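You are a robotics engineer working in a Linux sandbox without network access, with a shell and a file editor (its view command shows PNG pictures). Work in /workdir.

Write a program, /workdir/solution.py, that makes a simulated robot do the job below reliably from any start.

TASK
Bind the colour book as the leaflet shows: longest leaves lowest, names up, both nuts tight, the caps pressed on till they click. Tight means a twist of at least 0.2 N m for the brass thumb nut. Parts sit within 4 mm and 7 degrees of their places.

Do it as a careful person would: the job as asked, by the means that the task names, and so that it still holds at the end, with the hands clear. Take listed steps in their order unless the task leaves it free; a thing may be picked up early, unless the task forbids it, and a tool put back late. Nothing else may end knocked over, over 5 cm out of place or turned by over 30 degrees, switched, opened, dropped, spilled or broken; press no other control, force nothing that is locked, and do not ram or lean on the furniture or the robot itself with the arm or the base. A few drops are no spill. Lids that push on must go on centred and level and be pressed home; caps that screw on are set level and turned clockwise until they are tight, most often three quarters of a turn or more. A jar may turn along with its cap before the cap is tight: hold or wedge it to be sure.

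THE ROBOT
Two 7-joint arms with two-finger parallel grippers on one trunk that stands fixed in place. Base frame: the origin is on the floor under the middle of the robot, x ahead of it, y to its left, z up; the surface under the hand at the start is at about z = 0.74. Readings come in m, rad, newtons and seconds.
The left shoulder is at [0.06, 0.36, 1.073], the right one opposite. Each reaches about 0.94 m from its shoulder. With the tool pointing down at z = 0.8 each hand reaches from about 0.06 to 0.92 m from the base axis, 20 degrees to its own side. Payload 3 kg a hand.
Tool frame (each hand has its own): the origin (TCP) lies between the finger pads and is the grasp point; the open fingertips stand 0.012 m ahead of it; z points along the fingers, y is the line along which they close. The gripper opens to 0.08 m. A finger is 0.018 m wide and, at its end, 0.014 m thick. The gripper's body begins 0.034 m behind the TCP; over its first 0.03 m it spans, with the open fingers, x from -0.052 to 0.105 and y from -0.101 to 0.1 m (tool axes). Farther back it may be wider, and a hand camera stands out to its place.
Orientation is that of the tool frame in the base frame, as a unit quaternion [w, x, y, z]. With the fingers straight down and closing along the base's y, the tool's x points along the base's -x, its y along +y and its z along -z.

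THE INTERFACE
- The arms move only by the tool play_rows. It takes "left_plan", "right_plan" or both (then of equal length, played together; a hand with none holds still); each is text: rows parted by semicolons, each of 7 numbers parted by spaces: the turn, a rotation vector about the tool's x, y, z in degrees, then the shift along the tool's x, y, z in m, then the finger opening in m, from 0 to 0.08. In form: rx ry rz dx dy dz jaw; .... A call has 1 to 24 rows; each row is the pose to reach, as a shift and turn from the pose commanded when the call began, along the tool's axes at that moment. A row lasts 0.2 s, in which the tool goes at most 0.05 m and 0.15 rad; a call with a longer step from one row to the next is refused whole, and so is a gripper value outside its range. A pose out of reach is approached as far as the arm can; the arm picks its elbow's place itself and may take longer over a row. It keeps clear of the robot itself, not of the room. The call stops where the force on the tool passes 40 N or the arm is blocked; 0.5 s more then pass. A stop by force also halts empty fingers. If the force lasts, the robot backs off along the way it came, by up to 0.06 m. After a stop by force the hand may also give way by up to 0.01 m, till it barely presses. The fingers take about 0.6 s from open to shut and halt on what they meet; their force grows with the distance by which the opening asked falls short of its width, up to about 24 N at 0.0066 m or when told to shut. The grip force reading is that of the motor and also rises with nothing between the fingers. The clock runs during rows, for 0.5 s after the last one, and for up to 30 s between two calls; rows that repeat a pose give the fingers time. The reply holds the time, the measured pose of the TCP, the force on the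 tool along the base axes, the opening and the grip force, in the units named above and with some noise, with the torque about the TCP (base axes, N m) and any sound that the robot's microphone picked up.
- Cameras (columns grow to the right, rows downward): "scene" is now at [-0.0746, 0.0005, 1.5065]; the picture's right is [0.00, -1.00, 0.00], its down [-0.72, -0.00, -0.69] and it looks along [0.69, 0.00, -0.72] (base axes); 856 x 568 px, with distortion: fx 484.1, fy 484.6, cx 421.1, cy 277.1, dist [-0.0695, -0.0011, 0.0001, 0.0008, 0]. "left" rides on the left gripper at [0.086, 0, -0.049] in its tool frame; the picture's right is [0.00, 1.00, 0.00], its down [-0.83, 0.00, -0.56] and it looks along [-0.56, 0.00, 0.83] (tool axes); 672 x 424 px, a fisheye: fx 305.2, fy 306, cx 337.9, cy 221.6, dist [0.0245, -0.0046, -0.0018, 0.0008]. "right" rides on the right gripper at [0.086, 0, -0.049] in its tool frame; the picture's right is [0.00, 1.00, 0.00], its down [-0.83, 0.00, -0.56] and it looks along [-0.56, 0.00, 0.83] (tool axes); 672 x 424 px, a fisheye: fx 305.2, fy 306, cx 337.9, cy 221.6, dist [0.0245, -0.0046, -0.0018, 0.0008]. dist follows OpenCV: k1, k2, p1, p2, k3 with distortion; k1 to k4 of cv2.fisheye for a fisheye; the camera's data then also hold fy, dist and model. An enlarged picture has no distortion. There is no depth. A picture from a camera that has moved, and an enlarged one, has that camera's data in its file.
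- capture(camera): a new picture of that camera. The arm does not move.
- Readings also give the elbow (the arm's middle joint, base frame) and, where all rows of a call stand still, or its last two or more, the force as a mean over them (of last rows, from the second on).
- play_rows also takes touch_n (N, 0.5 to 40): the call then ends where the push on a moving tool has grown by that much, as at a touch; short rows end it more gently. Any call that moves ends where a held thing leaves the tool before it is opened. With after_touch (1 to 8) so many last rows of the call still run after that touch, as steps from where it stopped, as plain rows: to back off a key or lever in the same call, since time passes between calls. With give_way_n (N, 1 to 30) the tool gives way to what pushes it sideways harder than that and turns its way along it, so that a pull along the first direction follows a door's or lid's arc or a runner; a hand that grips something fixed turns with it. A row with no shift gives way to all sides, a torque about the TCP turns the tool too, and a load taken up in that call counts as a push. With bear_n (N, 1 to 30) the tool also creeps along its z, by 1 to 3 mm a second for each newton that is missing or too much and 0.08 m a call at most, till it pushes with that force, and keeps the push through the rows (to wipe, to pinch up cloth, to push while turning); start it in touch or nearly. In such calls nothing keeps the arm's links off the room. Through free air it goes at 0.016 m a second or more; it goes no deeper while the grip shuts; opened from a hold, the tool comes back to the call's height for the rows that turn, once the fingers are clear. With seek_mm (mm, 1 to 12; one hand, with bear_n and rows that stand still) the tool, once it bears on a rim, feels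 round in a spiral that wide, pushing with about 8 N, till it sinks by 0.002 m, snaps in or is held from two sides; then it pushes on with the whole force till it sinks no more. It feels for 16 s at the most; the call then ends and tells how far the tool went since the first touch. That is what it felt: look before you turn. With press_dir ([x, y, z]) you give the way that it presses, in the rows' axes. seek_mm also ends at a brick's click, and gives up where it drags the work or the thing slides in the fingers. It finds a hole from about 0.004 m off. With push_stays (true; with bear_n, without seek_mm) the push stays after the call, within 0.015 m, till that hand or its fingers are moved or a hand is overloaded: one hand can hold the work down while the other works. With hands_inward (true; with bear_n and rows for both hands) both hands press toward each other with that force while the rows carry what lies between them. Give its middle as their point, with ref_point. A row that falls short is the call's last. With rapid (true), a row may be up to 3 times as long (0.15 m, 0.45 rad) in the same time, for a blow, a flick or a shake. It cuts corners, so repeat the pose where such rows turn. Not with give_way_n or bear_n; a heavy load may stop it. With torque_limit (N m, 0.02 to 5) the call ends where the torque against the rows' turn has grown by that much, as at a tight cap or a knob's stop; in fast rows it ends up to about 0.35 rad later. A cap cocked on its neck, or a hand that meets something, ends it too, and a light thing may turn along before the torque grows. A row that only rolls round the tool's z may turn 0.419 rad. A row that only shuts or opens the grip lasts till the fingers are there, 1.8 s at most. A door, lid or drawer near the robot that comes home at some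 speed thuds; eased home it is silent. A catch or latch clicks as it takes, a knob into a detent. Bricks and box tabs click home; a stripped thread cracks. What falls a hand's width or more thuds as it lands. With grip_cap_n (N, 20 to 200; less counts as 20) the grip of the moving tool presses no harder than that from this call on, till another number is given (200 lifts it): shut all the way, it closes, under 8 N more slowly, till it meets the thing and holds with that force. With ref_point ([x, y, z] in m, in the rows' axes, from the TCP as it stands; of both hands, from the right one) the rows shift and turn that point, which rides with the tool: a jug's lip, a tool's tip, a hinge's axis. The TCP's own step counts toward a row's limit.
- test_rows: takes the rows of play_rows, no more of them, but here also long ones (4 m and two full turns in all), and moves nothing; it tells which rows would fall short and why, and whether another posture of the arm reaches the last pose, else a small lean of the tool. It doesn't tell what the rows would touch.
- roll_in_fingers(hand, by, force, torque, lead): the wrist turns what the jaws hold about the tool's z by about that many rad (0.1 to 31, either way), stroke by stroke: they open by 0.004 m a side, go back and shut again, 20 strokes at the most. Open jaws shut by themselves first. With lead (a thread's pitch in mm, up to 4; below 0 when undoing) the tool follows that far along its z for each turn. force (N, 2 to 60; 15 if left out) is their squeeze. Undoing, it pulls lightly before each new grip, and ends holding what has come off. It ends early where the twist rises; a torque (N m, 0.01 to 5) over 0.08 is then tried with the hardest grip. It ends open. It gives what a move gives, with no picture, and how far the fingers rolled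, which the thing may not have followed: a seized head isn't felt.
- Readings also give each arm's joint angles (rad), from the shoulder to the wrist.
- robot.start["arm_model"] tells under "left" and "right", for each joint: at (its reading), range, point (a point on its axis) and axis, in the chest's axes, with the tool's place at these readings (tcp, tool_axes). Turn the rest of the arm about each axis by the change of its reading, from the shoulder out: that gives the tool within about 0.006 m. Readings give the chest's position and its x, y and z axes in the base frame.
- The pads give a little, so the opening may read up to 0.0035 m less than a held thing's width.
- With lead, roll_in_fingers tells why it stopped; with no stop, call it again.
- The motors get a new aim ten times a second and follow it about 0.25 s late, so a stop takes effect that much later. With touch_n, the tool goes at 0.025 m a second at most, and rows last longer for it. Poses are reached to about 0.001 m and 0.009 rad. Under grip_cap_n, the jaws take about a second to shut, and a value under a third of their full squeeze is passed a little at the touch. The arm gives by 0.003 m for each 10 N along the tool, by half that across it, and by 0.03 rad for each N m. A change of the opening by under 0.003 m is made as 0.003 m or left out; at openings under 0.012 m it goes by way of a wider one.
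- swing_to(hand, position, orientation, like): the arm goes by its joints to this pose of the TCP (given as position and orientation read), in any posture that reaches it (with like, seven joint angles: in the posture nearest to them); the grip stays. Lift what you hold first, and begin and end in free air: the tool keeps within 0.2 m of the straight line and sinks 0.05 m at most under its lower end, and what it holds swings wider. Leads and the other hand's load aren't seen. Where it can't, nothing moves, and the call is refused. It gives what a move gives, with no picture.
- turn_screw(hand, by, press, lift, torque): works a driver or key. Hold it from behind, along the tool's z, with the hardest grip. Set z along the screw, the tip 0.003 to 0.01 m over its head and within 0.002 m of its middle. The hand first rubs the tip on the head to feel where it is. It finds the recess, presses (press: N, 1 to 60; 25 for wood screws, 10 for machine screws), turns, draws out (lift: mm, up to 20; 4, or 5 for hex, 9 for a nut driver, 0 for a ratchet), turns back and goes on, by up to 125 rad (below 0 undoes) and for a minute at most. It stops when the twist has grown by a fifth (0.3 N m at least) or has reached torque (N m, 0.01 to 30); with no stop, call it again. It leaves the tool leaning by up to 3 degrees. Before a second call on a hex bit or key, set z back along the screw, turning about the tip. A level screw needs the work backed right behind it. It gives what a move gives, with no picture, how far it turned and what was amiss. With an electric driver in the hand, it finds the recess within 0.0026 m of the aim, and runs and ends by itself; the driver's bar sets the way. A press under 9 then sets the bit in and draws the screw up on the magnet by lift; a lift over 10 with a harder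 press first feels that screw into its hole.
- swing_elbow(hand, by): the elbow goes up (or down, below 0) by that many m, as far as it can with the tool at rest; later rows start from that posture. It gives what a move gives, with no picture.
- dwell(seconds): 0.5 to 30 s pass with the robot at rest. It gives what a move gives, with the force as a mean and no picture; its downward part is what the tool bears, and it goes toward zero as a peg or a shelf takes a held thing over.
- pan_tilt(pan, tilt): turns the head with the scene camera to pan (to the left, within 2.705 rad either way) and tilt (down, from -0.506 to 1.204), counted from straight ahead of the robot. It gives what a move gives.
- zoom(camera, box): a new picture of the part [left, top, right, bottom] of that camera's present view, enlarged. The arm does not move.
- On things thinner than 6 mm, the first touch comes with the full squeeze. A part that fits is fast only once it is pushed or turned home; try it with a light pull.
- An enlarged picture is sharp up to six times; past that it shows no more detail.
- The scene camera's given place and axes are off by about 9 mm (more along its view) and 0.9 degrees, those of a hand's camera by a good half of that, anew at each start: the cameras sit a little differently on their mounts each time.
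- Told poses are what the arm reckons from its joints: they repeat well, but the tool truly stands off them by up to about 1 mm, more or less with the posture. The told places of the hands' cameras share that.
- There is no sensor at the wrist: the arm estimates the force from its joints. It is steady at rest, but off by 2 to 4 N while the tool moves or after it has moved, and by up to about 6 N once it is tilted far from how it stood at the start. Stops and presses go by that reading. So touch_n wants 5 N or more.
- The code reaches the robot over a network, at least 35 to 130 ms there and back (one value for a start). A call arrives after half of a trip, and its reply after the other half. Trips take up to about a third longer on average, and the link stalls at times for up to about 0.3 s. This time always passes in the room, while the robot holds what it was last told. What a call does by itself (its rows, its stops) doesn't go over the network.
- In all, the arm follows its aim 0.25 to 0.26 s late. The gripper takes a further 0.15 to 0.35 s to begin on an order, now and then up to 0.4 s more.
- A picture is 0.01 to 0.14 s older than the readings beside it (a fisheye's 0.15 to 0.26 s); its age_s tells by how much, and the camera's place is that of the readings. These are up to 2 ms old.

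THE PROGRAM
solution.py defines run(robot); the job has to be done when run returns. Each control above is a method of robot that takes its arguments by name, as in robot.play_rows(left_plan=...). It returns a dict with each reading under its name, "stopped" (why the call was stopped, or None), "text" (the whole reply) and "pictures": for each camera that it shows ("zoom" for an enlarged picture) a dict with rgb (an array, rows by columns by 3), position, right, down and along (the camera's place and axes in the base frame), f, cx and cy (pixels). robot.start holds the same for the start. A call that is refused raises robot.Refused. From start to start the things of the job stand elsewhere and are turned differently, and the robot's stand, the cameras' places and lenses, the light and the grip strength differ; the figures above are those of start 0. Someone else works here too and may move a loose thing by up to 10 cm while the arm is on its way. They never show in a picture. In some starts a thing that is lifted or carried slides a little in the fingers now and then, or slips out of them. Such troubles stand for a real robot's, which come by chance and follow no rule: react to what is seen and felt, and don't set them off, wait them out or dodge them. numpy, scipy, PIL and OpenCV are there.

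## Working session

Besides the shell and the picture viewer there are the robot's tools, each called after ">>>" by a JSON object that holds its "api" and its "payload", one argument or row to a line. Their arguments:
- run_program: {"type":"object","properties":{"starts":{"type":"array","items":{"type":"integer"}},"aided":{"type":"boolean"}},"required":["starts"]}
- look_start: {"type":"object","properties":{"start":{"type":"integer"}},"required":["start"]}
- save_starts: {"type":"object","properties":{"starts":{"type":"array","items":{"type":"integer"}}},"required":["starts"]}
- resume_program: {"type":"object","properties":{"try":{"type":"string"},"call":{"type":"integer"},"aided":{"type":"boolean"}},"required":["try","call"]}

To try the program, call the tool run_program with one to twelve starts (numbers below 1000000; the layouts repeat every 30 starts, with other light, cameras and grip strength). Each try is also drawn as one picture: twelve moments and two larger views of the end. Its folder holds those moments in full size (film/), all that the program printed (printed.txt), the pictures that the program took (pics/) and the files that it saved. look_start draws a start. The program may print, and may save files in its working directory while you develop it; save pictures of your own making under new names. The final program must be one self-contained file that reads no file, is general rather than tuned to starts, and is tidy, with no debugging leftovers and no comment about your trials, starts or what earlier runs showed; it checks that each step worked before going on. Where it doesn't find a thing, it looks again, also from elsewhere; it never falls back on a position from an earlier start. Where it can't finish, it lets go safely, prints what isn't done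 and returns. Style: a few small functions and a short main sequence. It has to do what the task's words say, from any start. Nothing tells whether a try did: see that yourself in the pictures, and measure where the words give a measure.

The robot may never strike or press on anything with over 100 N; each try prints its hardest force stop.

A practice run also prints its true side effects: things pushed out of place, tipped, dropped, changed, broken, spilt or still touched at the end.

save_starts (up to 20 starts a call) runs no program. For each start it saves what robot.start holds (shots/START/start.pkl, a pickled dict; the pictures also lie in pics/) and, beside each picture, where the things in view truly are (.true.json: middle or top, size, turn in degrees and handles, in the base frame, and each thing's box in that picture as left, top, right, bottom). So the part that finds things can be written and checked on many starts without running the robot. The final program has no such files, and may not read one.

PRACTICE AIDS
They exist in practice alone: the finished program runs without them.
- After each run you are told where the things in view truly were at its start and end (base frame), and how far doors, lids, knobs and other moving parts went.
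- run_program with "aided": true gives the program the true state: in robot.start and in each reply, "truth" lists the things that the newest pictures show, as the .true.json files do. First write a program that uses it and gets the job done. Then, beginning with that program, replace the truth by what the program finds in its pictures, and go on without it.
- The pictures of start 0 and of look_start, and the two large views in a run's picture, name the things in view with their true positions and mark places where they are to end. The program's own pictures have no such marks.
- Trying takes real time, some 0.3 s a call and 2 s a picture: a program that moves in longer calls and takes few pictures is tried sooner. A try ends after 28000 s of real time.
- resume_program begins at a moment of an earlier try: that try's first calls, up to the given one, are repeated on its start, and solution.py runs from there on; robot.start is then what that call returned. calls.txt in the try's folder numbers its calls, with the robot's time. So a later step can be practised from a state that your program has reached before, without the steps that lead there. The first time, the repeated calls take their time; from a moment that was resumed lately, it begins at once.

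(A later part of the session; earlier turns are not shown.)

```bash
cd /workdir && cat src/c_arm.py src/d_survey.py
```

```text
# ---------------------------------------------------------------- the arms

LONGEST_STRETCH = 0.712


def pad_corner(lean):
    """The finger pads' lowest corner in the tool frame."""
    return np.array([-0.009 * np.sign(lean), 0, 0.013])


def hand_boxes(jaw):
    """The half of the hand at y > 0 as boxes in the tool frame: housing, two cameras, finger, finger tip and wrist."""
    w = jaw / 2
    return np.array([[(-0.024, 0, -0.1), (0.024, 0.101, -0.034)],
                     [(-0.052, 0, -0.08), (-0.02, 0.016, -0.04)],
                     [(0.06, 0, -0.07), (0.102, 0.016, -0.039)],
                     [(-0.01, w + 0.006, -0.034), (0.01, w + 0.026, -0.014)],
                     [(-0.009, w, -0.014), (0.009, w + 0.014, 0.012)],
                     [(-0.05, 0, -0.25), (0.05, 0.05, -0.1)]])


def beside_hand(pose, points):
    """Points in the tool frame, mirrored to the half at y > 0."""
    points = carry(np.linalg.inv(pose.matrix), points)[:, None]
    points[..., 1] = np.abs(points[..., 1])
    return points


def clearance(pose, jaw, points):
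    """How near the hand comes to any of these points."""
    points, (low, high) = beside_hand(pose, points), hand_boxes(jaw).transpose(1, 0, 2)
    return np.linalg.norm(np.maximum(np.maximum(low - points, points - high), 0), axis=2).min()


def intrusion(pose, jaw, points):
    """How far short of a pose these points would stop the hand on its way in."""
    points, (low, high) = beside_hand(pose, points), hand_boxes(jaw).transpose(1, 0, 2)
    ahead = ((points > low - 0.0015) & (points < high + 0.0015))[..., :2].all(2)
    return np.max(ahead * (high[:, 2] - points[..., 2]), initial=0)


def post_lines(board, posts=POSTS):
    return carry(board, np.vstack([np.linspace(post * [1, 1, 0], post, 24) for post in posts]))


def leg(start, end, speed=1.0):
    """Poses for the rows from one pose to another, starting and ending softly."""
    turn = np.linalg.norm(end.angles - start.angles)
    count = int(max(np.linalg.norm(end.position - start.position) / 0.044, turn / 7.6) / speed) + 1
    shares = np.cumsum([0.5] + [1.0] * (count - 1) + [0.4, 0.1])
    return [start.towards(end, share) for share in shares / shares[-1]]


class Arm:
    def __init__(self, robot, side):
        self.robot, self.side = robot, side
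        self.outward = 1 if side == "left" else -1
        self.shoulder = np.array([0.06, 0.36 * self.outward, 1.073])
        self.pose, self.jaw, self.held = Pose(None, 140.0 * self.outward, 0.0), 0.08, 0.0
        self.source, self.sounds = None, ""
        self.read(robot.start)
        self.aim = self.T
        self.mount = np.linalg.inv(self.T) @ camera_frame(robot.start["pictures"][side])
        self.lens = robot.start["pictures"][side]
        self.fix = np.zeros(6)
        self.board = None
        self.partner = None

    def call(self, control, **arguments):
        try:
            reply = getattr(self.robot, control)(**arguments)
        except self.robot.Refused as refusal:
            raise Trouble(f"the robot refuses {control}: {refusal}") from None
        self.sounds += str(reply.get("heard", ""))
        return reply

    def read(self, reply):
        w, *xyz = reply[self.side + "_orientation"]
        self.T = np.eye(4)
        self.T[:3, :3] = Rotation.from_quat([*xyz, w]).as_matrix()
        self.T[:3, 3] = reply[self.side + "_position"]
        self.pose = self.pose_of(self.T)
        self.width = reply[self.side + "_width"]
        self.force = np.array(reply[self.side + "_force"])
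        self.moment = np.array(reply[self.side + "_moment"])
        self.joints = reply[self.side + "_joint angles"]
        self.stopped = reply["stopped"]
        self.reply = reply  #DBG

    def pose_of(self, T):
        yaw, roll, pitch = Rotation.from_matrix((T @ FINGERS_DOWN)[:3, :3]).as_euler("ZXY", degrees=True)
        return Pose(T[:3, 3].copy(), wrap(yaw, self.pose.yaw), -pitch, roll)

    @property
    def asked(self):
        return self.pose_of(self.aim)

    def plan(self, rows):
        """The text for rows given as (pose, opening)."""
        steps = [(step_between(self.aim, pose.matrix), jaw) for pose, jaw in rows]
        return {self.side + "_plan": "; ".join(
            " ".join(f"{v:.5f}" for v in (*np.degrees(step[:3]), *step[3:], jaw)) for step, jaw in steps)}

    def can_reach(self, *poses):
        return "would fall short" not in self.call("test_rows", **self.plan([(pose, self.jaw) for pose in poses]))["text"]

    def play(self, rows, **options):
        self.jaw = rows[-1][1]
        reply = self.call("play_rows", **self.plan(rows), **options)
        self.read(reply)
        self.partner.read(reply)
        if self.stopped:
            self.partner.aim = self.partner.T
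        if "out of reach" in reply["text"] and self.off(rows[-1][0]) > 0.002:
            self.stopped = self.stopped or "out of reach"
        self.aim = self.T if self.stopped else rows[-1][0].matrix
        if "out of reach" in reply["text"]: log('   SHORT', [l for l in reply['text'].split('\n') if 'out of reach' in l])  #DBG
        r = self.reply; log('   ', self.side[0], len(rows), 'err', ((self.pose.position - rows[-1][0].position) * 1e3).round(1), round(self.pose.yaw - rows[-1][0].yaw, 1), round(self.pose.lean - rows[-1][0].lean, 1), 'at', self.pose.position, round(self.pose.yaw), round(self.pose.lean), round(self.pose.roll, 1), 'f', self.force, 'w', self.width, r[self.side + '_gripper_force'], 'j', np.round(r[self.side + '_joint angles'], 1), r['clock'], options or '', (self.stopped or '')[:70], {k: v for k, v in r.items() if k[:4] not in ('left', 'righ', 'ches', 'head', 'text', 'cloc', 'stop', 'pict', 'trut')} or '')  #DBG
        if self.held and self.width < self.held - 0.005:
            self.held = 0.0
            raise Trouble("a part slipped out of the fingers")

    def go(self, target, jaw=None, speed=1.0, **options):
        """Move in a straight line; tells whether the hand got there without being stopped."""
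        jaw = self.jaw if jaw is None else jaw
        for pieces in range(len(leg(self.asked, target, speed)) // 21 + 1, 0, -1):
            poses = leg(self.asked, self.asked.towards(target, 1 / pieces), speed)
            self.play([(pose, jaw) for pose in poses + poses[-1:]][:24], **options)
            if self.stopped:
                return False
        return True

    def off(self, target):
        """How far the fingers' surroundings are from where a pose would have them."""
        turn = np.radians(np.linalg.norm(self.pose.angles - target.angles))
        return np.linalg.norm(self.pose.position - target.position) + 0.04 * turn

    def recheck(self, share):
        """In free air: take up a share of the difference between where the hand is and where it was sent."""
        self.aim = nudged(self.aim, step_between(self.aim, self.T) * share)

    def reach(self, target, jaw=None, within=0.004):
        """Move through free air, and correct till the hand is there."""
        for _ in range(3):
            self.go(target, jaw)
            there = self.off(target) < within
            self.recheck(0.3 if there else 1.0)
            if there:
                return
            if self.off(target) > 0.008 or np.linalg.norm(self.force) > 12:
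                break
        if self.off(target) > max(within, 0.005):
            raise Trouble(f"the {self.side} hand does not get to {target.position.round(3)}")

    def cross(self, target, jaw=None, within=0.004):
        """Move at height, drawing the arm in on the way where the straight line is out of reach."""
        limit = max(LONGEST_STRETCH, self.stretch(self.asked), self.stretch(target)) + 0.001
        inward = (self.shoulder - target.position) * [1, 1, 0]
        for pull in np.arange(0, 0.3, 0.02):
            via = self.asked.towards(target, 0.5).shifted(pull * inward)
            if max(map(self.stretch, leg(self.asked, via) + leg(via, target))) < limit:
                break
        if pull:
            self.go(via, jaw)
        self.reach(target, jaw, within)

    def travel(self, target, jaw=None, within=0.004, height=0.87):
        """Rise, cross over and come down."""
        if abs(self.joints[2]) > 1.5:
            self.park()
        height = max(height, target.position[2])
        if self.pose.position[2] < height - 0.02:
            self.reach(self.pose.at_height(height))
        if target.position[2] < height - 0.02:
            self.cross(target.at_height(height), jaw)
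        self.cross(target, jaw, within)

    def fingers(self, jaw):
        self.held = 0.0
        self.play([(self.asked, jaw)] * 2)

    def grip(self, least, most):
        """Shut the fingers; tells whether they hold a thing of about the expected size."""
        self.fingers(0.0)
        if least < self.width < most:
            self.held, self.source = self.width, self.pose
        return bool(self.held)

    def let_go(self):
        """Put back what the hand holds where it was taken from, and stand aside."""
        self.recheck(1.0)
        if self.held:
            self.travel(self.source.shifted(0.02 * UP))
            self.go(self.source.shifted(0.0005 * UP), speed=0.1, touch_n=7)
        if 0.003 < self.width and self.jaw < 0.07 and self.pose.position[2] < 0.85:
            self.fingers(self.width + 0.007)
        self.park()

    def park(self):
        """Stand aside, and unwind the shoulder if the elbow has wandered round it."""
        rest = Pose(np.array([0.62, 0.46 * self.outward, 0.98]), 40.0 * self.outward, 10.0)
        if self.off(rest) > 0.02:
            self.reach(self.pose.at_height(max(self.pose.position[2], 0.93)), within=0.015)
            self.go(rest)
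        if abs(self.joints[2]) > 0.4:
            x, y, z, w = Rotation.from_matrix(rest.matrix[:3, :3]).as_quat()
            self.read(self.call("swing_to", hand=self.side, position=rest.position.tolist(), orientation=[w, x, y, z],
                                like=[0.15, 0.2, 0.0, 2.1, 0.0, 0.8, -2.2]))
            log('   swing', self.pose.position, self.pose.angles, self.joints, self.reply['clock'], self.stopped)  #DBG
        self.aim = self.T

    def take_turn(self):
        self.partner.park()

    def look(self, points=None):
        """A new picture, enlarged round the points if some are given."""
        if points is None:
            picture = self.call("capture", camera=self.side)["pictures"][self.side]
        else:
            uv = View(self.lens).project(points, nudged(self.T @ self.mount, self.fix))
            size = np.array(self.lens["rgb"].shape[1::-1])
            half = np.clip(np.ptp(uv, axis=0).max() / 2 + 8, 50, 160)
            middle = np.clip((uv.min(0) + uv.max(0)) / 2, half, size - 1 - half)
            box = [int(v) for v in (*(middle - half), *(middle + half))]
            picture = self.call("zoom", camera=self.side, box=box)["pictures"]["zoom"]
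        SHOTS[0] += 1; log('  shot', SHOTS[0]); pickle.dump(dict(picture={k: v for k, v in picture.items() if k != 'rgb'}, jpg=cv2.imencode('.png', picture['rgb'])[1], fix=self.fix, tool=self.T, opening=self.width), open('shot%03d.pkl' % SHOTS[0], 'wb'))  #DBG
        return View(picture, self.fix, self.T, self.width)

    @property
    def eye(self):
        return nudged(self.T @ self.mount, self.fix)[:3, 3]

    def note_board(self, board):
        self.board = self.partner.board = board

    def within_reach(self, pose):
        """The pose, drawn towards the shoulder as far as need be."""
        while self.stretch(pose) > LONGEST_STRETCH:
            pose = pose.shifted((self.shoulder - pose.position) * [0.01, 0.01, 0])
        return pose

    def bearing(self, place):
        return heading(np.asarray(place) - self.shoulder)

    def can_turn_to(self, pose):
        return -15 < (pose.yaw - self.bearing(pose.position)) * self.outward < 275

    def looking_at(self, place, distance, yaw=0.0, lean=28.0):
        """The pose with a place in the middle of the camera's picture."""
        return pose_putting(carry(nudged(self.mount, self.fix), [0, 0, distance]), np.asarray(place), yaw, lean)

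    def stretch(self, pose):
        """How far the wrist is from the shoulder at best; the arm's straight length is 0.719 m."""
        axis = pose.matrix[:3, 2]
        line = pose.position - 0.207 * axis - self.shoulder
        along = line @ axis
        return np.hypot(along, np.linalg.norm(line - along * axis) - 0.088)


# ---------------------------------------------------------------- getting to know the place

def hole_pixels(view, hole):
    """Where the middle of a hole lies in a picture, or None."""
    sight = hole - view.T[:3, 3]
    if tilt_of(-sight / np.linalg.norm(sight)) > 48 or not view.sees(hole + 0.008 * spokes(6)).all():
        return None
    T, good = fit_edges(view, ring(np.zeros(3), HOLE_RADIUS), frame(hole), [1e-6] * 3 + [0.003] * 3, (0.002, 0.001))
    middle = view.project(T[:3, 3])
    return middle if good.mean() > 0.75 else None


def camera_fix(views, pairs):
    """The camera's true seat on its mount, from pairs of holes seen in several views; also the pixels' misfit."""
    ends = np.array([[0, -PITCH / 2, 0], [0, PITCH / 2, 0]])
    holes = np.vstack([carry(T, ends) for T in pairs])
    sightings = []
    for view in views:
        for seen, (k, pair) in itertools.product(hole_pairs(view), enumerate(pairs)):
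            agreement = seen[:3, 1] @ pair[:3, 1]
            if np.linalg.norm(seen[:3, 3] - pair[:3, 3]) < 0.04 and abs(agreement) > 0.99:
                middles = [hole_pixels(view, hole) for hole in carry(seen, ends * np.sign(agreement))]
                if all(middle is not None for middle in middles):
                    sightings += [(view, 2 * k + end, middle) for end, middle in enumerate(middles)]
    if len(sightings) < 30:
        return None, np.inf
    groups = [(view, [k for v, k, _ in sightings if v is view], np.array([p for v, _, p in sightings if v is view]))
              for view in views]

    def misses(x):
        places = holes + np.c_[x[7:].reshape(-1, 2), np.full(len(holes), x[6])]
        return np.concatenate([(view.project(places[ks], nudged(view.told, x[:6])) - pixels).ravel()
                               for view, ks, pixels in groups if ks])

    x = least_squares(lambda x: np.r_[misses(x), x[6] / 0.0003, x[7:] / 0.05], np.zeros(7 + 2 * len(holes)),
                      loss="soft_l1", f_scale=0.7, x_scale=0.001).x
    log('calib', len(sightings), np.degrees(x[:3]), x[3:7] * 1e3, np.median(np.abs(misses(x))))  #DBG
    return x[:6], np.median(np.abs(misses(x)))


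def leaf_heads(view):
    """Hole pairs that have a leaf's head round them."""
    return [T for T in hole_pairs(view) if any(
        fit_plate(view, Plate(LENGTHS[-1], T @ frame([0, 0, 0], turn)), LOOSE) for turn in (0, 180))]


def calibrate(arm):
    """Look at the leaves' holes from several sides to learn how the hand's camera really sits."""
    for x, y in ((0.74, 0.22), (0.70, 0.12), (0.78, 0.32), (0.62, 0.25)):
        arm.travel(arm.looking_at([x, y * arm.outward, LEAF_REST], 0.25))
        pairs = leaf_heads(arm.look())
        pairs = sorted(pairs, key=lambda T: abs(T[1, 3] - y * arm.outward))[:8]
        if len(pairs) < 3:
            continue
        middle = np.mean([T[:3, 3] for T in pairs], axis=0) * [1, 1, 0] + [-0.02, 0, LEAF_REST]
        middle[0] = min(middle[0], 0.76)
        views = []
        for dx, dy, yaw, lean in ((0, 0.06, 0, 25), (0.04, -0.06, 0, 28), (-0.06, 0, 0, 20), (0, 0, 0, 2),
                                  (0, 0, 60, 10), (-0.02, 0, 120, 10), (-0.02, 0, 80, 32)):
            arm.travel(arm.looking_at(middle + [dx, dy * arm.outward, 0], 0.185, yaw * arm.outward, lean))
            views.append(arm.look())
        fix, misfit = camera_fix(views, pairs)
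        if misfit < 0.35:
            arm.fix = fix
            return
    raise Trouble(f"the {arm.side} camera finds no leaves to calibrate on")


def spot_board(arm):
    """Look for the posts from one place after another; gives the board's frame by the clearest sight of them."""
    best = (0.3, None)
    for x, y in ((0.76, 0.0), (0.76, 0.12), (0.76, -0.12), (0.68, 0.05), (0.68, -0.05)):
        arm.travel(arm.looking_at([x, y, PLAIN_TIP], 0.2, 0, 30))
        best = max(best, find_board(arm.look()), key=lambda found: found[0])
        if best[0] > 0.5:
            break
    if best[1] is None:
        raise Trouble("the board's posts are not to be seen")
    return best[1]


def locate_board(arm, posts=POSTS):
    """Measure the tips of some posts from close by with this arm's own camera."""
    arm.take_turn()
    for attempt, (distance, lean) in enumerate(((0.105, 28), (0.12, 36), (0.11, 22), (0.105, 28))):
        guess = spot_board(arm) if arm.board is None or attempt > 1 else arm.board
        tips = carry(guess, POSTS)
        arm.travel(arm.looking_at(tips.mean(0), distance, heading(guess[:, 0]), lean), jaw=max(arm.jaw, 0.03))
        board = fit_board(arm.look(tips * 1.25 - tips.mean(0) * 0.25), guess, posts, 0.024 if attempt else 0.008)
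        if board is not None:
            arm.note_board(board)
            return
    raise Trouble("the board's posts are not to be made out")


def survey(arm, places):
    """The plates that lie about as seen from over these places; where sightings differ, the closest and best counts."""
    found = []
    for x, y in places:
        arm.travel(arm.looking_at([x, y, LEAF_REST], 0.25), jaw=0.08)
        view = arm.look()
        found += [(np.linalg.norm(plate.middle - view.T[:3, 3]), plate) for plate in find_plates(view)]
    found.sort(key=lambda item: item[0] - 2 * item[1].fit)
    plates = distinct([plate for distance, plate in found if distance < 0.35])
    log('survey', arm.side, *['\n   %d %s %.1f %.2f' % (p.length * 1e3 + .5, p.T[:3, 3], heading(p.T[:, 0]), p.redness) for p in plates])  #DBG
    return plates


def distinct(plates):
    kept = []
    for plate in plates:
        if all(np.linalg.norm(plate.middle - other.middle) > 0.02 for other in kept):
            kept.append(plate)
    return kept


def sight_plate(bench, plate, spot, distance):
    """Look down on a spot; gives the best match for a plate there that is none of the others, or None."""
    arm = bench.nearest(spot)[0]
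    arm.take_turn()
    arm.travel(arm.within_reach(arm.looking_at(spot, distance, lean=22.0)), jaw=0.08)
    view, others = arm.look(), bench.others(plate)
    guesses = [pair @ frame([0, 0, 0], turn) @ frame([0, 1.5 * PITCH * plate.is_bar, 0])
               for pair in hole_pairs(view, LEAF_REST + 0.01, 0.006) for turn in (0, 180)]
    guesses += [plate.T] + [other.T @ frame([0, 0, plate.thick]) for other in others if other.seat is not None][-2:]
    found = [fit_askew(view, Plate(plate.length, T)) for T in guesses if np.linalg.norm(T[:3, 3] - spot) < 0.18]
    log('sight', spot, *[(seen.fit.round(2), seen.T[:3, 3], Rotation.from_matrix(seen.T[:3, :3]).as_euler("ZYX", degrees=True).round(1)) for seen in found if seen])  #DBG
    found = [seen for seen in found if seen and seen.fit > 0.88 and not any(
        other.length == seen.length and np.linalg.norm(other.middle - seen.middle) < 0.012 for other in others)]
    seen = max(found, key=lambda seen: seen.fit, default=None)
    if seen and seen.is_bar:
        seen.T = seen.T @ frame([0, 0, 0], 180 * (seen.T[0, 0] < 0))
    elif seen:
        seen.redness, seen.name_up = redness_of(view, seen), shows_name(view, seen)
    return seen


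def seek_plate(bench, plate, near):
    """Look for a plate near a place and then all over the tray, where it may lie on anything; two views must agree."""
    spots = [carry(bench.board, [x, y, 0]) for x in (-0.15, -0.03) for y in np.linspace(-0.36, 0.36, 7)]
    for spot in [near] + sorted(spots, key=lambda spot: np.linalg.norm(spot - near)):
        first = sight_plate(bench, plate, spot, 0.23)
        second = first and sight_plate(bench, plate, first.middle, 0.175)
        if second and second.lies_at(first.T, 0.012):
            log('sought', plate.name, second.T[:3, 3], Rotation.from_matrix(second.T[:3, :3]).as_euler("ZYX", degrees=True).round(1), second.name_up, getattr(second, 'print', 0))  #DBG
            return second
    raise Trouble(f"{plate.name} is not to be found")


def take_stock(bench):
    """Get to know the cameras and the board, and find the leaves and the bar."""
    bench.plates, lengths = [], Counter([*LENGTHS, *LENGTHS, BAR_LENGTH])
    for back, sides in ((0.10, (0.15, 0.29)), (0.17, (0.05, 0.22, 0.38))):
        for arm in bench.arms:
            arm.take_turn()
            if not arm.fix.any():
                calibrate(arm)
            if arm.board is None:
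                locate_board(arm)
            x, y = arm.board[:2, 3]
            bench.plates = distinct(survey(arm, [(x - back, y + arm.outward * side) for side in sides]) + bench.plates)
        found = Counter(plate.length for plate in bench.plates)
        if found == lengths:
            break
    bench.plates = [plate for plate in bench.plates if found[plate.length] <= lengths[plate.length]]
    for length in (lengths - Counter(plate.length for plate in bench.plates)).elements():
        bench.plates.append(seek_plate(bench, Plate(length, bench.board), bench.board[:3, 3]))
    for plate in bench.plates:
        plate.rest = plate.T
```

```bash
cd /workdir && cat src/e_stack.py src/h_bench.py src/i_main.py
```

```text
# ---------------------------------------------------------------- stacking the leaves and the bar

PAD_DEPTH = 0.003
CLEAR = THREAD_TIP + 0.008


def rest_points(plates):
    """Points along the two rests on which each leaf lay."""
    return np.vstack([carry(leaf.rest, [x, y, -LEAF_THICK]) for leaf in plates if not leaf.is_bar
                      for x in (LEAF_HEAD - FIRST_REST - 0.0035, LEAF_HEAD - leaf.length + 0.012)
                      for y in np.linspace(-0.015, 0.015, 5)])


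@dataclass
class Grip:
    """Where the pads' lowest corner takes a plate (in its frame), and the hand's yaw from the plate's, and lean.

    The tip is how far the plate's far edge is raised at its seat, which lets the arm reach farther."""
    point: np.ndarray
    turn: float
    lean: float
    tip: float = 0.0

    def on(self, T, arm):
        attitude = arm.pose_of(T @ Pose(np.zeros(3), self.turn, self.lean).matrix)
        yaw = wrap(attitude.yaw, arm.bearing(T[:3, 3]) + 140 * arm.outward)
        return pose_putting(pad_corner(attitude.lean), carry(T, self.point), yaw, attitude.lean, attitude.roll)

    def at(self, seat):
        return seat @ frame([-BAR_THICK / 2 * np.radians(self.tip), 0, 0], pitch=-self.tip)


def grips_for(plate, arm):
    """Ways to hold a plate by its long sides, the handiest first."""
    depth = -plate.thick - PAD_DEPTH
    if plate.is_bar:
        return [Grip(np.array([0, 0, depth]), -90 * arm.outward, lean, tip) for tip in (0, 2, 4) for lean in (25, 33, 42)]
    handy = min(plate.length / 2 - LEAF_HEAD, 0.045) + 0.005
    return [Grip(np.array([-back, 0, depth]), 0.0, lean) for lean in (25, 33, 40)
            for back in np.arange(handy, plate.length - LEAF_HEAD - 0.003, 0.006)]


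def choose_grip(bench, plate, seat):
    """The first arm and grip that are in reach and clear of the posts, both where the plate lies and at its seat."""
    def room(way):
        arm, grip = way
        poses = [grip.on(T, arm) for T in (plate.T, arm.board @ grip.at(seat))]
        gaps = [clearance(pose, plate.gape, post_lines(arm.board)) - 0.009 for pose in poses]
        return min(0, *gaps, *(LONGEST_STRETCH - arm.stretch(pose) for pose in poses))
    way = max(((arm, grip) for arm in bench.nearest(plate.middle) for grip in grips_for(plate, arm)), key=room)  #DBG
    log('grip', way[0].side, way[1].point, way[1].lean, way[1].tip, round(room(way), 4))  #DBG
    return max(((arm, grip) for arm in bench.nearest(plate.middle) for grip in grips_for(plate, arm)), key=room)


def head_of(plate):
    """Points that frame a plate's holes."""
    corners = plate.corners * [1, 1.2, 1] + np.outer([1, 1, 0, 0], [0.006, 0, 0])
    corners[:, 0] = np.maximum(corners[:, 0], -0.035)
    return carry(plate.T, corners)


def take_plate(arm, plate, grip):
    """Come down on a plate from just above and shut the fingers; gives its frame in the tool's."""
    pose = grip.on(plate.T, arm)
    arm.reach(pose.shifted(0.014 * UP), within=0.002)
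    arm.go(pose, touch_n=10)
    if arm.off(pose) > 0.007 or not arm.grip(plate.width - 0.0045, plate.width + 0.0025):
        raise Trouble(f"{plate.name} is not to be gripped")
    held = np.linalg.inv(arm.T) @ plate.T
    held[1, 3] -= carry(held, grip.point)[1]
    return held


def hover(arm, plate, grip):
    arm.take_turn()
    arm.travel(grip.on(plate.T, arm).shifted(0.025 * UP), jaw=plate.gape, height=CLEAR + 0.016)


def pick_plate(arm, plate, grip):
    """Look at a plate once more and take it."""
    hover(arm, plate, grip)
    seen = fit_plate(arm.look(head_of(plate)), plate, LYING, (0.004, 0.002, 0.001))
    if seen is None:
        raise Trouble(f"{plate.name} is no longer where it was")
    log('pick', plate.length, seen.T[:3, 3], heading(seen.T[:, 0]))  #DBG
    return take_plate(arm, seen, grip)


def release(arm):
    arm.fingers(arm.width + 0.007)
    arm.reach(arm.asked.at_height(CLEAR + 0.016))


def pose_for(arm, held, place):
    """The pose that brings a held plate's frame onto another."""
    return arm.pose_of(place @ np.linalg.inv(held))


def seen_in_hand(arm, view, plate, held):
    guess = Plate(plate.length, arm.T @ held)
    seen = fit_plate(view, guess, HELD, (0.005, 0.003, 0.0015, 0.001), doubt=0.15)
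    log('   in hand', seen and step_between(guess.T, seen.T) * [57, 57, 57, 1e3, 1e3, 1e3], guess.shares)  #DBG
    return seen and np.linalg.inv(arm.T) @ seen.T


def carry_low(arm, held, seat):
    """Where there is room, carry a leaf low over the others and round the front of the posts to its stack."""
    y = carry(np.linalg.inv(arm.board), (arm.T @ held)[:3, 3])[1]
    poses = [arm.asked.shifted(0.016 * UP)] + [pose_for(arm, held, arm.board @ frame([-0.028, aside, 0.016]) @ seat)
                                               for aside in (0.11 * np.sign(y) - seat[1, 3], 0)]
    gaps = [clearance(pose, arm.width, post_lines(arm.board)) for pose in leg(*poses[:2], 0.2) + leg(*poses[1:], 0.2)]
    log('carry', round(y, 3), min(gaps).round(4))  #DBG
    if abs(y) > 0.11 and min(gaps) > 0.007:
        for pose in poses:
            arm.reach(pose)


def line_up(arm, plate, held, seat):
    """Hold a plate just short of its posts and measure both in one picture; gives its frame in the tool's."""
    posts = POSTS[np.abs(POSTS[:, 1] - seat[1, 3]) < (0.05 if plate.is_bar else 0.02)]
    for back in (0.028, 0.036, 0.044):
        short = arm.board @ frame([-back, 0, CLEAR + plate.thick - BOARD - seat[2, 3]]) @ seat
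        arm.travel(pose_for(arm, held, short), height=pose_for(arm, held, short).position[2])
        view = arm.look(np.vstack([head_of(Plate(plate.length, short)), carry(arm.board, posts + [0.01, 0, 0])]))
        seen, board = seen_in_hand(arm, view, plate, held), fit_board(view, arm.board, posts)
        if seen is not None and board is not None:
            arm.note_board(board)
            return seen
    raise Trouble(f"{plate.name} and its posts are not to be made out")


def thread_on(arm, plate, held, seat):
    """Bring a held plate's holes over their posts, slide it down them and let it go just over its seat."""
    for _ in range(3):
        held = line_up(arm, plate, held, seat)
        down = pose_for(arm, held, arm.board @ seat)
        tips = down.shifted((PLAIN_TIP - BOARD - seat[2, 3] + plate.thick) * UP)
        arm.reach(tips.shifted(0.006 * UP), within=0.0015)
        arm.go(tips.shifted(-0.003 * UP), speed=0.1, touch_n=15)
        now = seen_in_hand(arm, arm.look(head_of(Plate(plate.length, arm.T @ held))), plate, held)
        if not arm.stopped and now is not None and np.linalg.norm(step_between(held, now)[3:]) < 0.002:
            arm.go(down.shifted((PAD_DEPTH + 0.002) * UP), speed=0.2, touch_n=15)
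            return release(arm)
        held = held if now is None else now
        arm.reach(tips.shifted(0.012 * UP))
    raise Trouble(f"{plate.name} does not go over its posts")


def is_seated(arm, plate, seat):
    """Whether the hand's camera sees a plate lie flat on its seat."""
    guess = Plate(plate.length, arm.board @ seat)
    seen = fit_plate(arm.look(head_of(guess)), guess, HELD, doubt=0.15)
    log('   seated', seen and step_between(guess.T, seen.T) * [57, 57, 57, 1e3, 1e3, 1e3], guess.shares)  #DBG
    return seen is not None and abs(step_between(guess.T, seen.T)[5]) < 0.55 * plate.thick


def bring_home(bench, plate):
    """Take a stray plate wherever the fingers have most room beside it, and lay it on its rest again."""
    board, turn = bench.board, 90 * plate.is_bar
    obstacles = np.vstack([post_lines(board), sheet(board, *BOARD_OUTLINE), rest_points(bench.plates),
                           sheet(frame(plate.middle * [1, 1, 0] + MAT * UP), [-0.16, -0.16], [0.16, 0.16]),
                           *(other.top for other in bench.others(plate))])
    ways = []
    for arm, (back, lean), share in itertools.product(
            bench.arms, ((0, 0), (0, 12), (0, 25), (0, 40), (180, 0), (180, -22)), np.linspace(-0.44, 0.44, 9)):
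        point = plate.corners.mean(0) + share * plate.length * direction(turn) - (plate.thick + PAD_DEPTH) * UP
        grip = Grip(point, turn + back, lean)
        poses = [grip.on(T, arm) for T in (plate.T, plate.rest)]
        short = [intrusion(pose, plate.gape, obstacles) for pose in poses]
        cost = max(short) + 0.001 * abs(share) + 0.00003 * abs(lean) + 0.001 * bool(back) + sum(
            max(arm.stretch(pose) - LONGEST_STRETCH, 0) * 5 + (not arm.can_turn_to(pose)) for pose in poses)
        cost += 0.003 * sum(np.linalg.norm(poses[0].position - place) < 0.02 for place in bench.fumbled)
        ways.append((cost, arm, Grip(point + np.clip(short[0] - 0.0015, 0, PAD_DEPTH) * UP, turn + back, lean)))
    _, arm, grip = min(ways, key=lambda way: way[0])
    log('home', arm.side, round(_, 4), grip.point, grip.turn, grip.lean)  #DBG
    bench.fumbled.append(grip.on(plate.T, arm).position)
    hover(arm, plate, grip)
    down = pose_for(arm, take_plate(arm, plate, grip), plate.rest)
    arm.travel(down.shifted(0.014 * UP), height=CLEAR + 0.03)
    arm.go(down.shifted(0.0015 * UP), speed=0.2, touch_n=10)
    release(arm)


def turn_over(bench, leaf):
    """Take a leaf by its far end, hang its head behind its first rest and lever it over that, so that it turns in the pads."""
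    arm, grip = bench.nearest(leaf.middle)[0], Grip(np.array([LEAF_HEAD - leaf.length + 0.007, 0, -0.011]), 0.0, 33)
    hover(arm, leaf, grip)
    pivot, poses = carry(take_plate(arm, leaf, grip), grip.point + [0.004, 0, 0.0085]), []
    for slope in np.linspace(109, 7, 18):
        sin, cos = np.sin(np.radians(slope)), np.cos(np.radians(slope))
        lever = leaf.length - 0.011 - min(0.006 / sin, FIRST_REST)
        place = [LEAF_HEAD - FIRST_REST - lever * cos + 0.0025 * sin, 0, lever * sin + 0.0025 * cos - LEAF_THICK]
        poses.append(pose_putting(pivot, carry(leaf.rest, place), heading(leaf.rest[:, 0]) + 180 * arm.outward,
                                  -19 - 19 * slope / 109))
    start = poses[0].shifted(0.007 * leaf.rest[:3, 0])
    arm.travel(start.shifted(0.012 * UP), within=0.002, height=CLEAR + leaf.length + 0.01)
    arm.go(start, speed=0.2, touch_n=10)
    arm.play([(pose, 0.0) for pose in poses])
    release(arm)


def recover(bench, plate, seat):
    """Find a plate that went astray and get it back on its rest, name up, unless it turns out to be on its seat."""
    arm, near = bench.nearest((bench.board @ seat)[:3, 3])[0], bench.mishap
    locate_board(arm)
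    if is_seated(arm, plate, seat):
        plate.seat = seat
        return
    for _ in range(4):
        seen = seek_plate(bench, plate, near)
        plate.T, near = seen.T, carry(plate.rest, plate.corners.mean(0))
        if plate.lies_at(bench.board @ seat, 0.005) and seen.name_up:
            plate.seat = seat
            return
        if not plate.lies_at(plate.rest, 0.006):
            bring_home(bench, plate)
        elif not seen.name_up:
            turn_over(bench, plate)
        else:
            return
    raise Trouble(f"{plate.name} does not get back on its rest")


def lay_plate(bench, plate, seat):
    """Take a plate to its seat, which is given in the board's frame."""
    log('PLATE', plate.name, seat[:3, 3], bench.mishap)  #DBG
    if bench.mishap is not None:
        recover(bench, plate, seat)
    if plate.seat is None:
        arm, grip = choose_grip(bench, plate, seat)
        held = pick_plate(arm, plate, grip)
        carry_low(arm, held, grip.at(seat))
        thread_on(arm, plate, held, grip.at(seat))
        if not is_seated(arm, plate, seat):
            raise Trouble(f"{plate.name} is not seen on its seat")
        plate.seat = seat


# ---------------------------------------------------------------- the job

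class Bench:
    """The two arms and what is known of the loose things on the table."""

    def __init__(self, robot):
        self.left, self.right = self.arms = Arm(robot, "left"), Arm(robot, "right")
        self.left.partner, self.right.partner = self.right, self.left
        self.plates, self.loose, self.wanted = [], [], [NUT, NUT, CAP, CAP]
        self.mishap, self.fumbled, self.tried = None, [], []

    @property
    def board(self):
        return self.left.board

    def nearest(self, place):
        return sorted(self.arms, key=lambda arm: np.linalg.norm(place - arm.shoulder))

    def others(self, plate):
        """All plates but this one, each where it is thought to be."""
        others = [other for other in self.plates if other is not plate]
        return [other if other.seat is None else Plate(other.length, self.board @ other.seat, seat=other.seat)
                for other in others]

    def obstacles(self, but=None):
        return np.vstack([book_points(self.board), leaflet_points(self.board), rest_points(self.plates),
                          *(part.hull for part in self.loose if part is not but)])

    def free_spot(self):
        """Between the rests of a long leaf, where both arms reach best."""
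        spots = [carry(leaf.rest, [0.004 - leaf.length / 2, 0, 0]) * [1, 1, 0] + MAT * UP
                 for leaf in self.plates if leaf.length in LENGTHS[:3]]
        spots = [spot for spot in spots if all(np.linalg.norm(spot - part.middle) > 0.05 for part in self.loose)]
        return min(spots, key=lambda spot: np.linalg.norm(spot - self.left.shoulder) / 2
                   + np.linalg.norm(spot - self.right.shoulder))

    def stand_clear(self):
        for arm in sorted(self.arms, key=lambda arm: arm.width < 0.005):
            try:
                arm.let_go()
            except Trouble as trouble:
                print(f"While the {arm.side} hand stands clear: {trouble}.")

    def persist(self, step, *arguments):
        """Do a step; after trouble, note where the hand was, let go and have the step look at things afresh."""
        self.mishap, self.fumbled = None, []
        for _ in range(6):
            try:
                return step(self, *arguments)
            except Trouble as trouble:
                print(f"Trouble: {trouble}.")
                log('TROUBLE', trouble)  #DBG
                self.mishap = min((arm.pose for arm in self.arms), key=lambda pose: pose.position[2]).at_height(BOARD).position
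                self.stand_clear()
        raise Trouble("six attempts have failed")


def stack_leaves(bench):
    """The greener leaf of each length goes to the left, the redder to the right."""
    bench.persist(take_stock)
    bench.plates.sort(key=lambda plate: (plate.is_bar, -plate.length, plate.redness))
    for k, leaf in enumerate(bench.plates[:-1]):
        bench.persist(lay_plate, leaf, frame([0, (-1) ** k * 1.5 * PITCH, (k // 2 + 1) * LEAF_THICK]))


def lay_bar(bench):
    bench.persist(lay_plate, bench.plates[-1], frame([0, 0, BAR_SEAT - BOARD]))


def screw_nuts_on(bench):
    for post in POSTS[[3, 0]]:
        bench.persist(put_on_post, NUT, post)
        bench.wanted.remove(NUT)
    for post in POSTS[[0, 3]]:
        bench.persist(tighten, post)


def press_caps_on(bench):
    for post in POSTS[[2, 1]]:
        bench.persist(put_on_post, CAP, post)
        bench.wanted.remove(CAP)
        bench.persist(press_home, post)


def run(robot):
    bench, stages = Bench(robot), [stack_leaves, lay_bar, screw_nuts_on, press_caps_on]
    try:
        while stages:
            stages[0](bench)
            stages.pop(0)
        print("The book is bound.")
    except Trouble as trouble:
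        print(f"Not done, as {trouble}:", ", ".join(stage.__name__.replace("_", " ") for stage in stages))
    bench.stand_clear()
```

```bash
cd /workdir && cat src/f_small.py
```

```text
# ---------------------------------------------------------------- finding the nuts and caps

def brassiness(colours):
    orange, yellow = colours[..., 0] - colours[..., 1], colours[..., 1] - colours[..., 2]
    glare = np.maximum(colours[..., 0] - np.log(212), 0)
    return cv2.GaussianBlur(np.minimum(yellow - orange, yellow + 3 * orange - 0.3) + 3 * glare, (0, 0), 0.8)


def darkness(colours):
    return cv2.GaussianBlur(-colours.max(-1), (0, 0), 0.8)


@dataclass(frozen=True)
class Kind:
    """A round part. Its rims are (radius, height over the grip's middle, way their face looks); the first two
    bound the wall that is gripped. Its middle lies at one point of the tool to mount it, at another to turn it."""
    name: str
    rims: tuple
    likeness: object
    mount_point: tuple
    turn_point: tuple

    @property
    def radius(self):
        return self.rims[0][0]

    def depth(self, axes):
        """How far the part reaches below its middle when its axis points this way."""
        axes = np.asarray(axes).T
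        return np.max([radius * np.hypot(axes[0], axes[1]) - height * axes[2] for radius, height, _ in self.rims], 0)


NUT = Kind("nut", ((0.0127, 0.005, 1), (0.0127, -0.005, -1), (0.0075, -0.010, -1), (0.0036, 0.005, 1), (0.0036, -0.010, -1)),
           brassiness, (-0.004, 0, 0.008), (0, 0, 0.008))
CAP = Kind("cap", ((0.0071, 0.0045, 1), (0.0071, -0.0075, -1), (0.004, 0.0075, 1), (0.0033, -0.0075, -1)),
           darkness, (-0.007, 0, 0.0118), (0, 0, 0.0095))


@dataclass(eq=False)
class Part:
    """A nut or cap, with its axis towards its top, and a picture of the ground round it."""
    kind: Kind
    middle: np.ndarray
    axis: np.ndarray
    ground: View = None

    @property
    def is_upright(self):
        return tilt_of(self.axis) < 15

    @property
    def hull(self):
        across = Rotation.align_vectors([self.axis], [UP])[0].apply(spokes(12))
        return np.vstack([self.middle + radius * across + height * self.axis for radius, height, _ in self.kind.rims])

    def moved(self, T):
        return Part(self.kind, carry(T, self.middle), T[:3, :3] @ self.axis)


class EdgeMap:
    """How clear an edge a picture has at each spot round a place, for each of eight directions."""
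    STEP, HALF = 0.00025, 128

    def __init__(self, view, place):
        self.eye, self.range = view.T[:3, 3], np.linalg.norm(place - view.T[:3, 3])
        self.facing = Rotation.align_vectors([place - self.eye], [UP])[0].as_matrix()
        ticks = np.arange(-self.HALF, self.HALF) * self.STEP
        points = place + np.stack(np.broadcast_arrays(ticks[:, None], ticks, 0.0), -1) @ self.facing.T
        du, dv = np.gradient(cv2.GaussianBlur(view.colours(points), (0, 0), 0.8), axis=(0, 1))
        slopes = np.array([np.linalg.norm(du * c + dv * s, axis=2) for c, s, _ in spokes(16)[:8]])
        self.sharp = np.tanh(np.maximum(slopes - 0.7 * np.roll(slopes, 4, 0), 0) / 0.06) * view.sees(points)
        self.soft = self.sharp

    def soften(self, blur):
        size = blur / self.STEP
        widened = ndimage.maximum_filter(self.sharp, (1, int(size) | 1, int(size) | 1))
        self.soft = ndimage.gaussian_filter(widened, (0, size / 2, size / 2))

    def cells(self, points):
        X = (points - self.eye) @ self.facing
        return X[..., :2] / X[..., 2:] * self.range / self.STEP + self.HALF

    def support(self, points, tangents):
        cells = self.cells(points)
        run = self.cells(points + 1e-4 * tangents) - cells
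        direction = np.round(np.arctan2(-run[..., 0], run[..., 1]) / np.pi * 8).astype(int) % 8
        cells = np.clip(np.round(cells).astype(int), 0, 2 * self.HALF - 1)
        return self.soft[direction, cells[..., 0], cells[..., 1]]


def contours(kind, middles, axes, eye):
    """For many poses of a part: points on its rims and flanks, their tangents, and whether the eye sees them."""
    sight = unit(eye - middles)
    facing, aside = (axes * sight).sum(1)[:, None], unit(np.cross(axes, sight))
    middles, axes, aside, ahead = (v[:, None] for v in (middles, axes, aside, np.cross(aside, axes)))
    pieces = []
    for k, (radius, height, face) in enumerate(kind.rims):
        c, s = spokes(int(8 + 1200 * radius)).T[:2, :, None]
        seen = (face * facing > 0.15) | ((s.T > 0.05) & (k < 2) & (face * facing > -0.9))
        pieces.append((middles + height * axes + radius * (c * aside + s * ahead), c * ahead - s * aside, seen))
    heights = np.linspace(kind.rims[0][1], kind.rims[1][1], 7)[1:-1, None]
    for side in (-kind.radius, kind.radius):
        pieces.append((middles + heights * axes + side * aside, axes + 0 * heights, np.abs(facing + 0 * heights.T) < 0.9))
    return [np.hstack(column) for column in zip(*pieces)]


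def fit_part(views, kind, middles, axes, fixed=np.zeros(3), sway=1.0):
    """Improve many guesses by chance steps, none along `fixed`; gives the best part and how well it matches."""
    maps, chance = [EdgeMap(view, middles.mean(0)) for view in views], np.random.default_rng(0)

    def match(middles, axes):
        shares = []
        for edges in maps:
            points, tangents, seen = contours(kind, middles, axes, edges.eye)
            shares.append((edges.support(points, tangents) * seen).sum(1) / (seen.sum(1) + 10))
        return np.mean(shares, axis=0)

    for blur, kept in ((1.5, 200), (1.1, 120), (0.8, 60), (0.6, 30), (0.4, 15), (0.3, 8), (0.3, 4)):
        for edges in maps:
            edges.soften(blur / 1000)
        best = np.argsort(-match(middles, axes))[:kept]
        shifts, turns = chance.normal(0, 0.0006 * blur, (2, len(best), max(20, 1200 // kept), 3))
        shifts[:, 0] = turns[:, 0] = 0
        middles = middles[best, None] + shifts - (shifts @ fixed)[..., None] * fixed
        axes = unit(axes[best, None] + sway * turns / kind.radius)
        scores = match(middles.reshape(-1, 3), axes.reshape(-1, 3)).reshape(len(best), -1)
        middles, axes = (v[np.arange(len(best)), scores.argmax(1)] for v in (middles, axes))
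    best = scores.max(1).argmax()
    log('fit_part', kind.name, middles[best], 'tilt %.0f to %.0f score %.2f' % (tilt_of(axes[best]), heading(axes[best]), scores.max()))  #DBG
    return Part(kind, middles[best], axes[best], views[0]), scores.max()


def seen_near(view, part, fixed=None, least=0.4, sway=1.0):
    """The part as one picture shows it close to where it is thought to be, or None.

    One picture leaves one direction open; unless another is given, that is the line of sight."""
    fixed = unit(part.middle - view.T[:3, 3] if fixed is None else fixed)
    shifts = np.random.default_rng(0).normal(0, 0.002, (600, 3))
    middles = part.middle + shifts - np.outer(shifts @ fixed, fixed)
    seen, score = fit_part([view], part.kind, middles, np.tile(part.axis, (600, 1)), fixed, sway)
    return seen if score > least else None


def around(place, reach):
    return place + reach * np.vstack([np.eye(3), -np.eye(3)])


def examine(arm, kind, place):
    """Look at a place from above and from two sides; gives the part that rests there, or None."""
    views = []
    for turn, lean, distance in ((0, 30, 0.16), (120, -15, 0.18), (240, -15, 0.18)):
        pose = arm.looking_at(place, distance, arm.bearing(place) + turn * arm.outward, lean)
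        arm.travel(arm.within_reach(pose), jaw=0.04, height=0.845)
        views.append(arm.look(around(place, 0.042)))
    chance, count = np.random.default_rng(0), 9000
    axes = unit(chance.normal(size=(count, 3)))
    axes[::6], axes[1::12] = UP, -UP
    middles = place + chance.uniform(-0.009, 0.009, (count, 3))
    middles[:, 2] = chance.choice([TABLE, MAT], count) + 0.001 + kind.depth(axes)
    part, score = fit_part(views, kind, middles, axes)
    return part if score > 0.47 else None


def blobs(view, kind):
    """Places where a spot of this kind's size and colour stands out, with how clearly it does."""
    points, colours = view.from_above(MAT + 0.004, 0.2, 0.001)
    likeness = kind.likeness(colours)
    disc = cv2.getStructuringElement(cv2.MORPH_ELLIPSE, (9, 9))
    core = cv2.GaussianBlur(likeness, (0, 0), 4) if kind is NUT else cv2.erode(likeness, disc)
    offsets = np.round(spokes(12)[:, :2] * (kind.radius + 0.0075) * 1000).astype(int)
    strength = np.sort([core - np.roll(likeness, k, (0, 1)) for k in offsets], axis=0)[2] * view.sees(points)
    tops = (strength == ndimage.maximum_filter(strength, 15)) & (strength > 0.25)
    return list(zip(points[tops], strength[tops]))


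def likely_places(views, kind):
    """Where parts of a kind may lie, the likeliest first: a spot counts for more if two views agree on it."""
    found = sorted((blob for view in views for blob in blobs(view, kind)), key=lambda blob: -blob[1])
    ranked = []
    for place, _ in found:
        if all(np.linalg.norm(place - other) > 0.015 for _, other in ranked):
            alike = [(strength, other) for other, strength in found if np.linalg.norm(place - other) < 0.015]
            ranked.append((sum(strength for strength, _ in alike[:2]), np.mean([other for _, other in alike], axis=0)))
    ranked.sort(key=lambda item: -item[0])
    log('likely', kind.name, *['%.2f(%.3f,%.3f)' % (s, *p[:2]) for s, p in ranked[:7]])  #DBG
    return [place for score, place in ranked if score > 0.4]


def find_parts(bench, wanted):
    """Look over the table, one stretch after another, till as many loose parts are found as `wanted` lists."""
    found = []
    for arm, sides in ((bench.right, (0.25, 0.43)), (bench.right, (0.10, 0.34, 0.52)), (bench.left, (0.12, 0.32))):
        arm.take_turn()
        views = []
        for k, side in enumerate(sides):
            for back in (0.17, -0.03)[::(-1) ** k]:
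                place = arm.board[:3, 3] + [-back, side * arm.outward, MAT - BOARD]
                arm.travel(arm.within_reach(arm.looking_at(place, 0.23)), jaw=0.08)
                views.append(arm.look())
        for kind in (NUT, CAP):
            places = [place for place in likely_places(views, kind) if place[0] < arm.board[0, 3] + LEAFLET]
            for place in places[:5]:
                known = [part.middle for part in found if part.kind is kind]
                if len(known) < wanted.count(kind) and all(np.linalg.norm(place - p) > 0.018 for p in known):
                    part = examine(arm, kind, place)
                    found += [part] if part and all(np.linalg.norm(part.middle - p) > 0.01 for p in known) else []
        if len(found) == len(wanted):
            break
    return found
```

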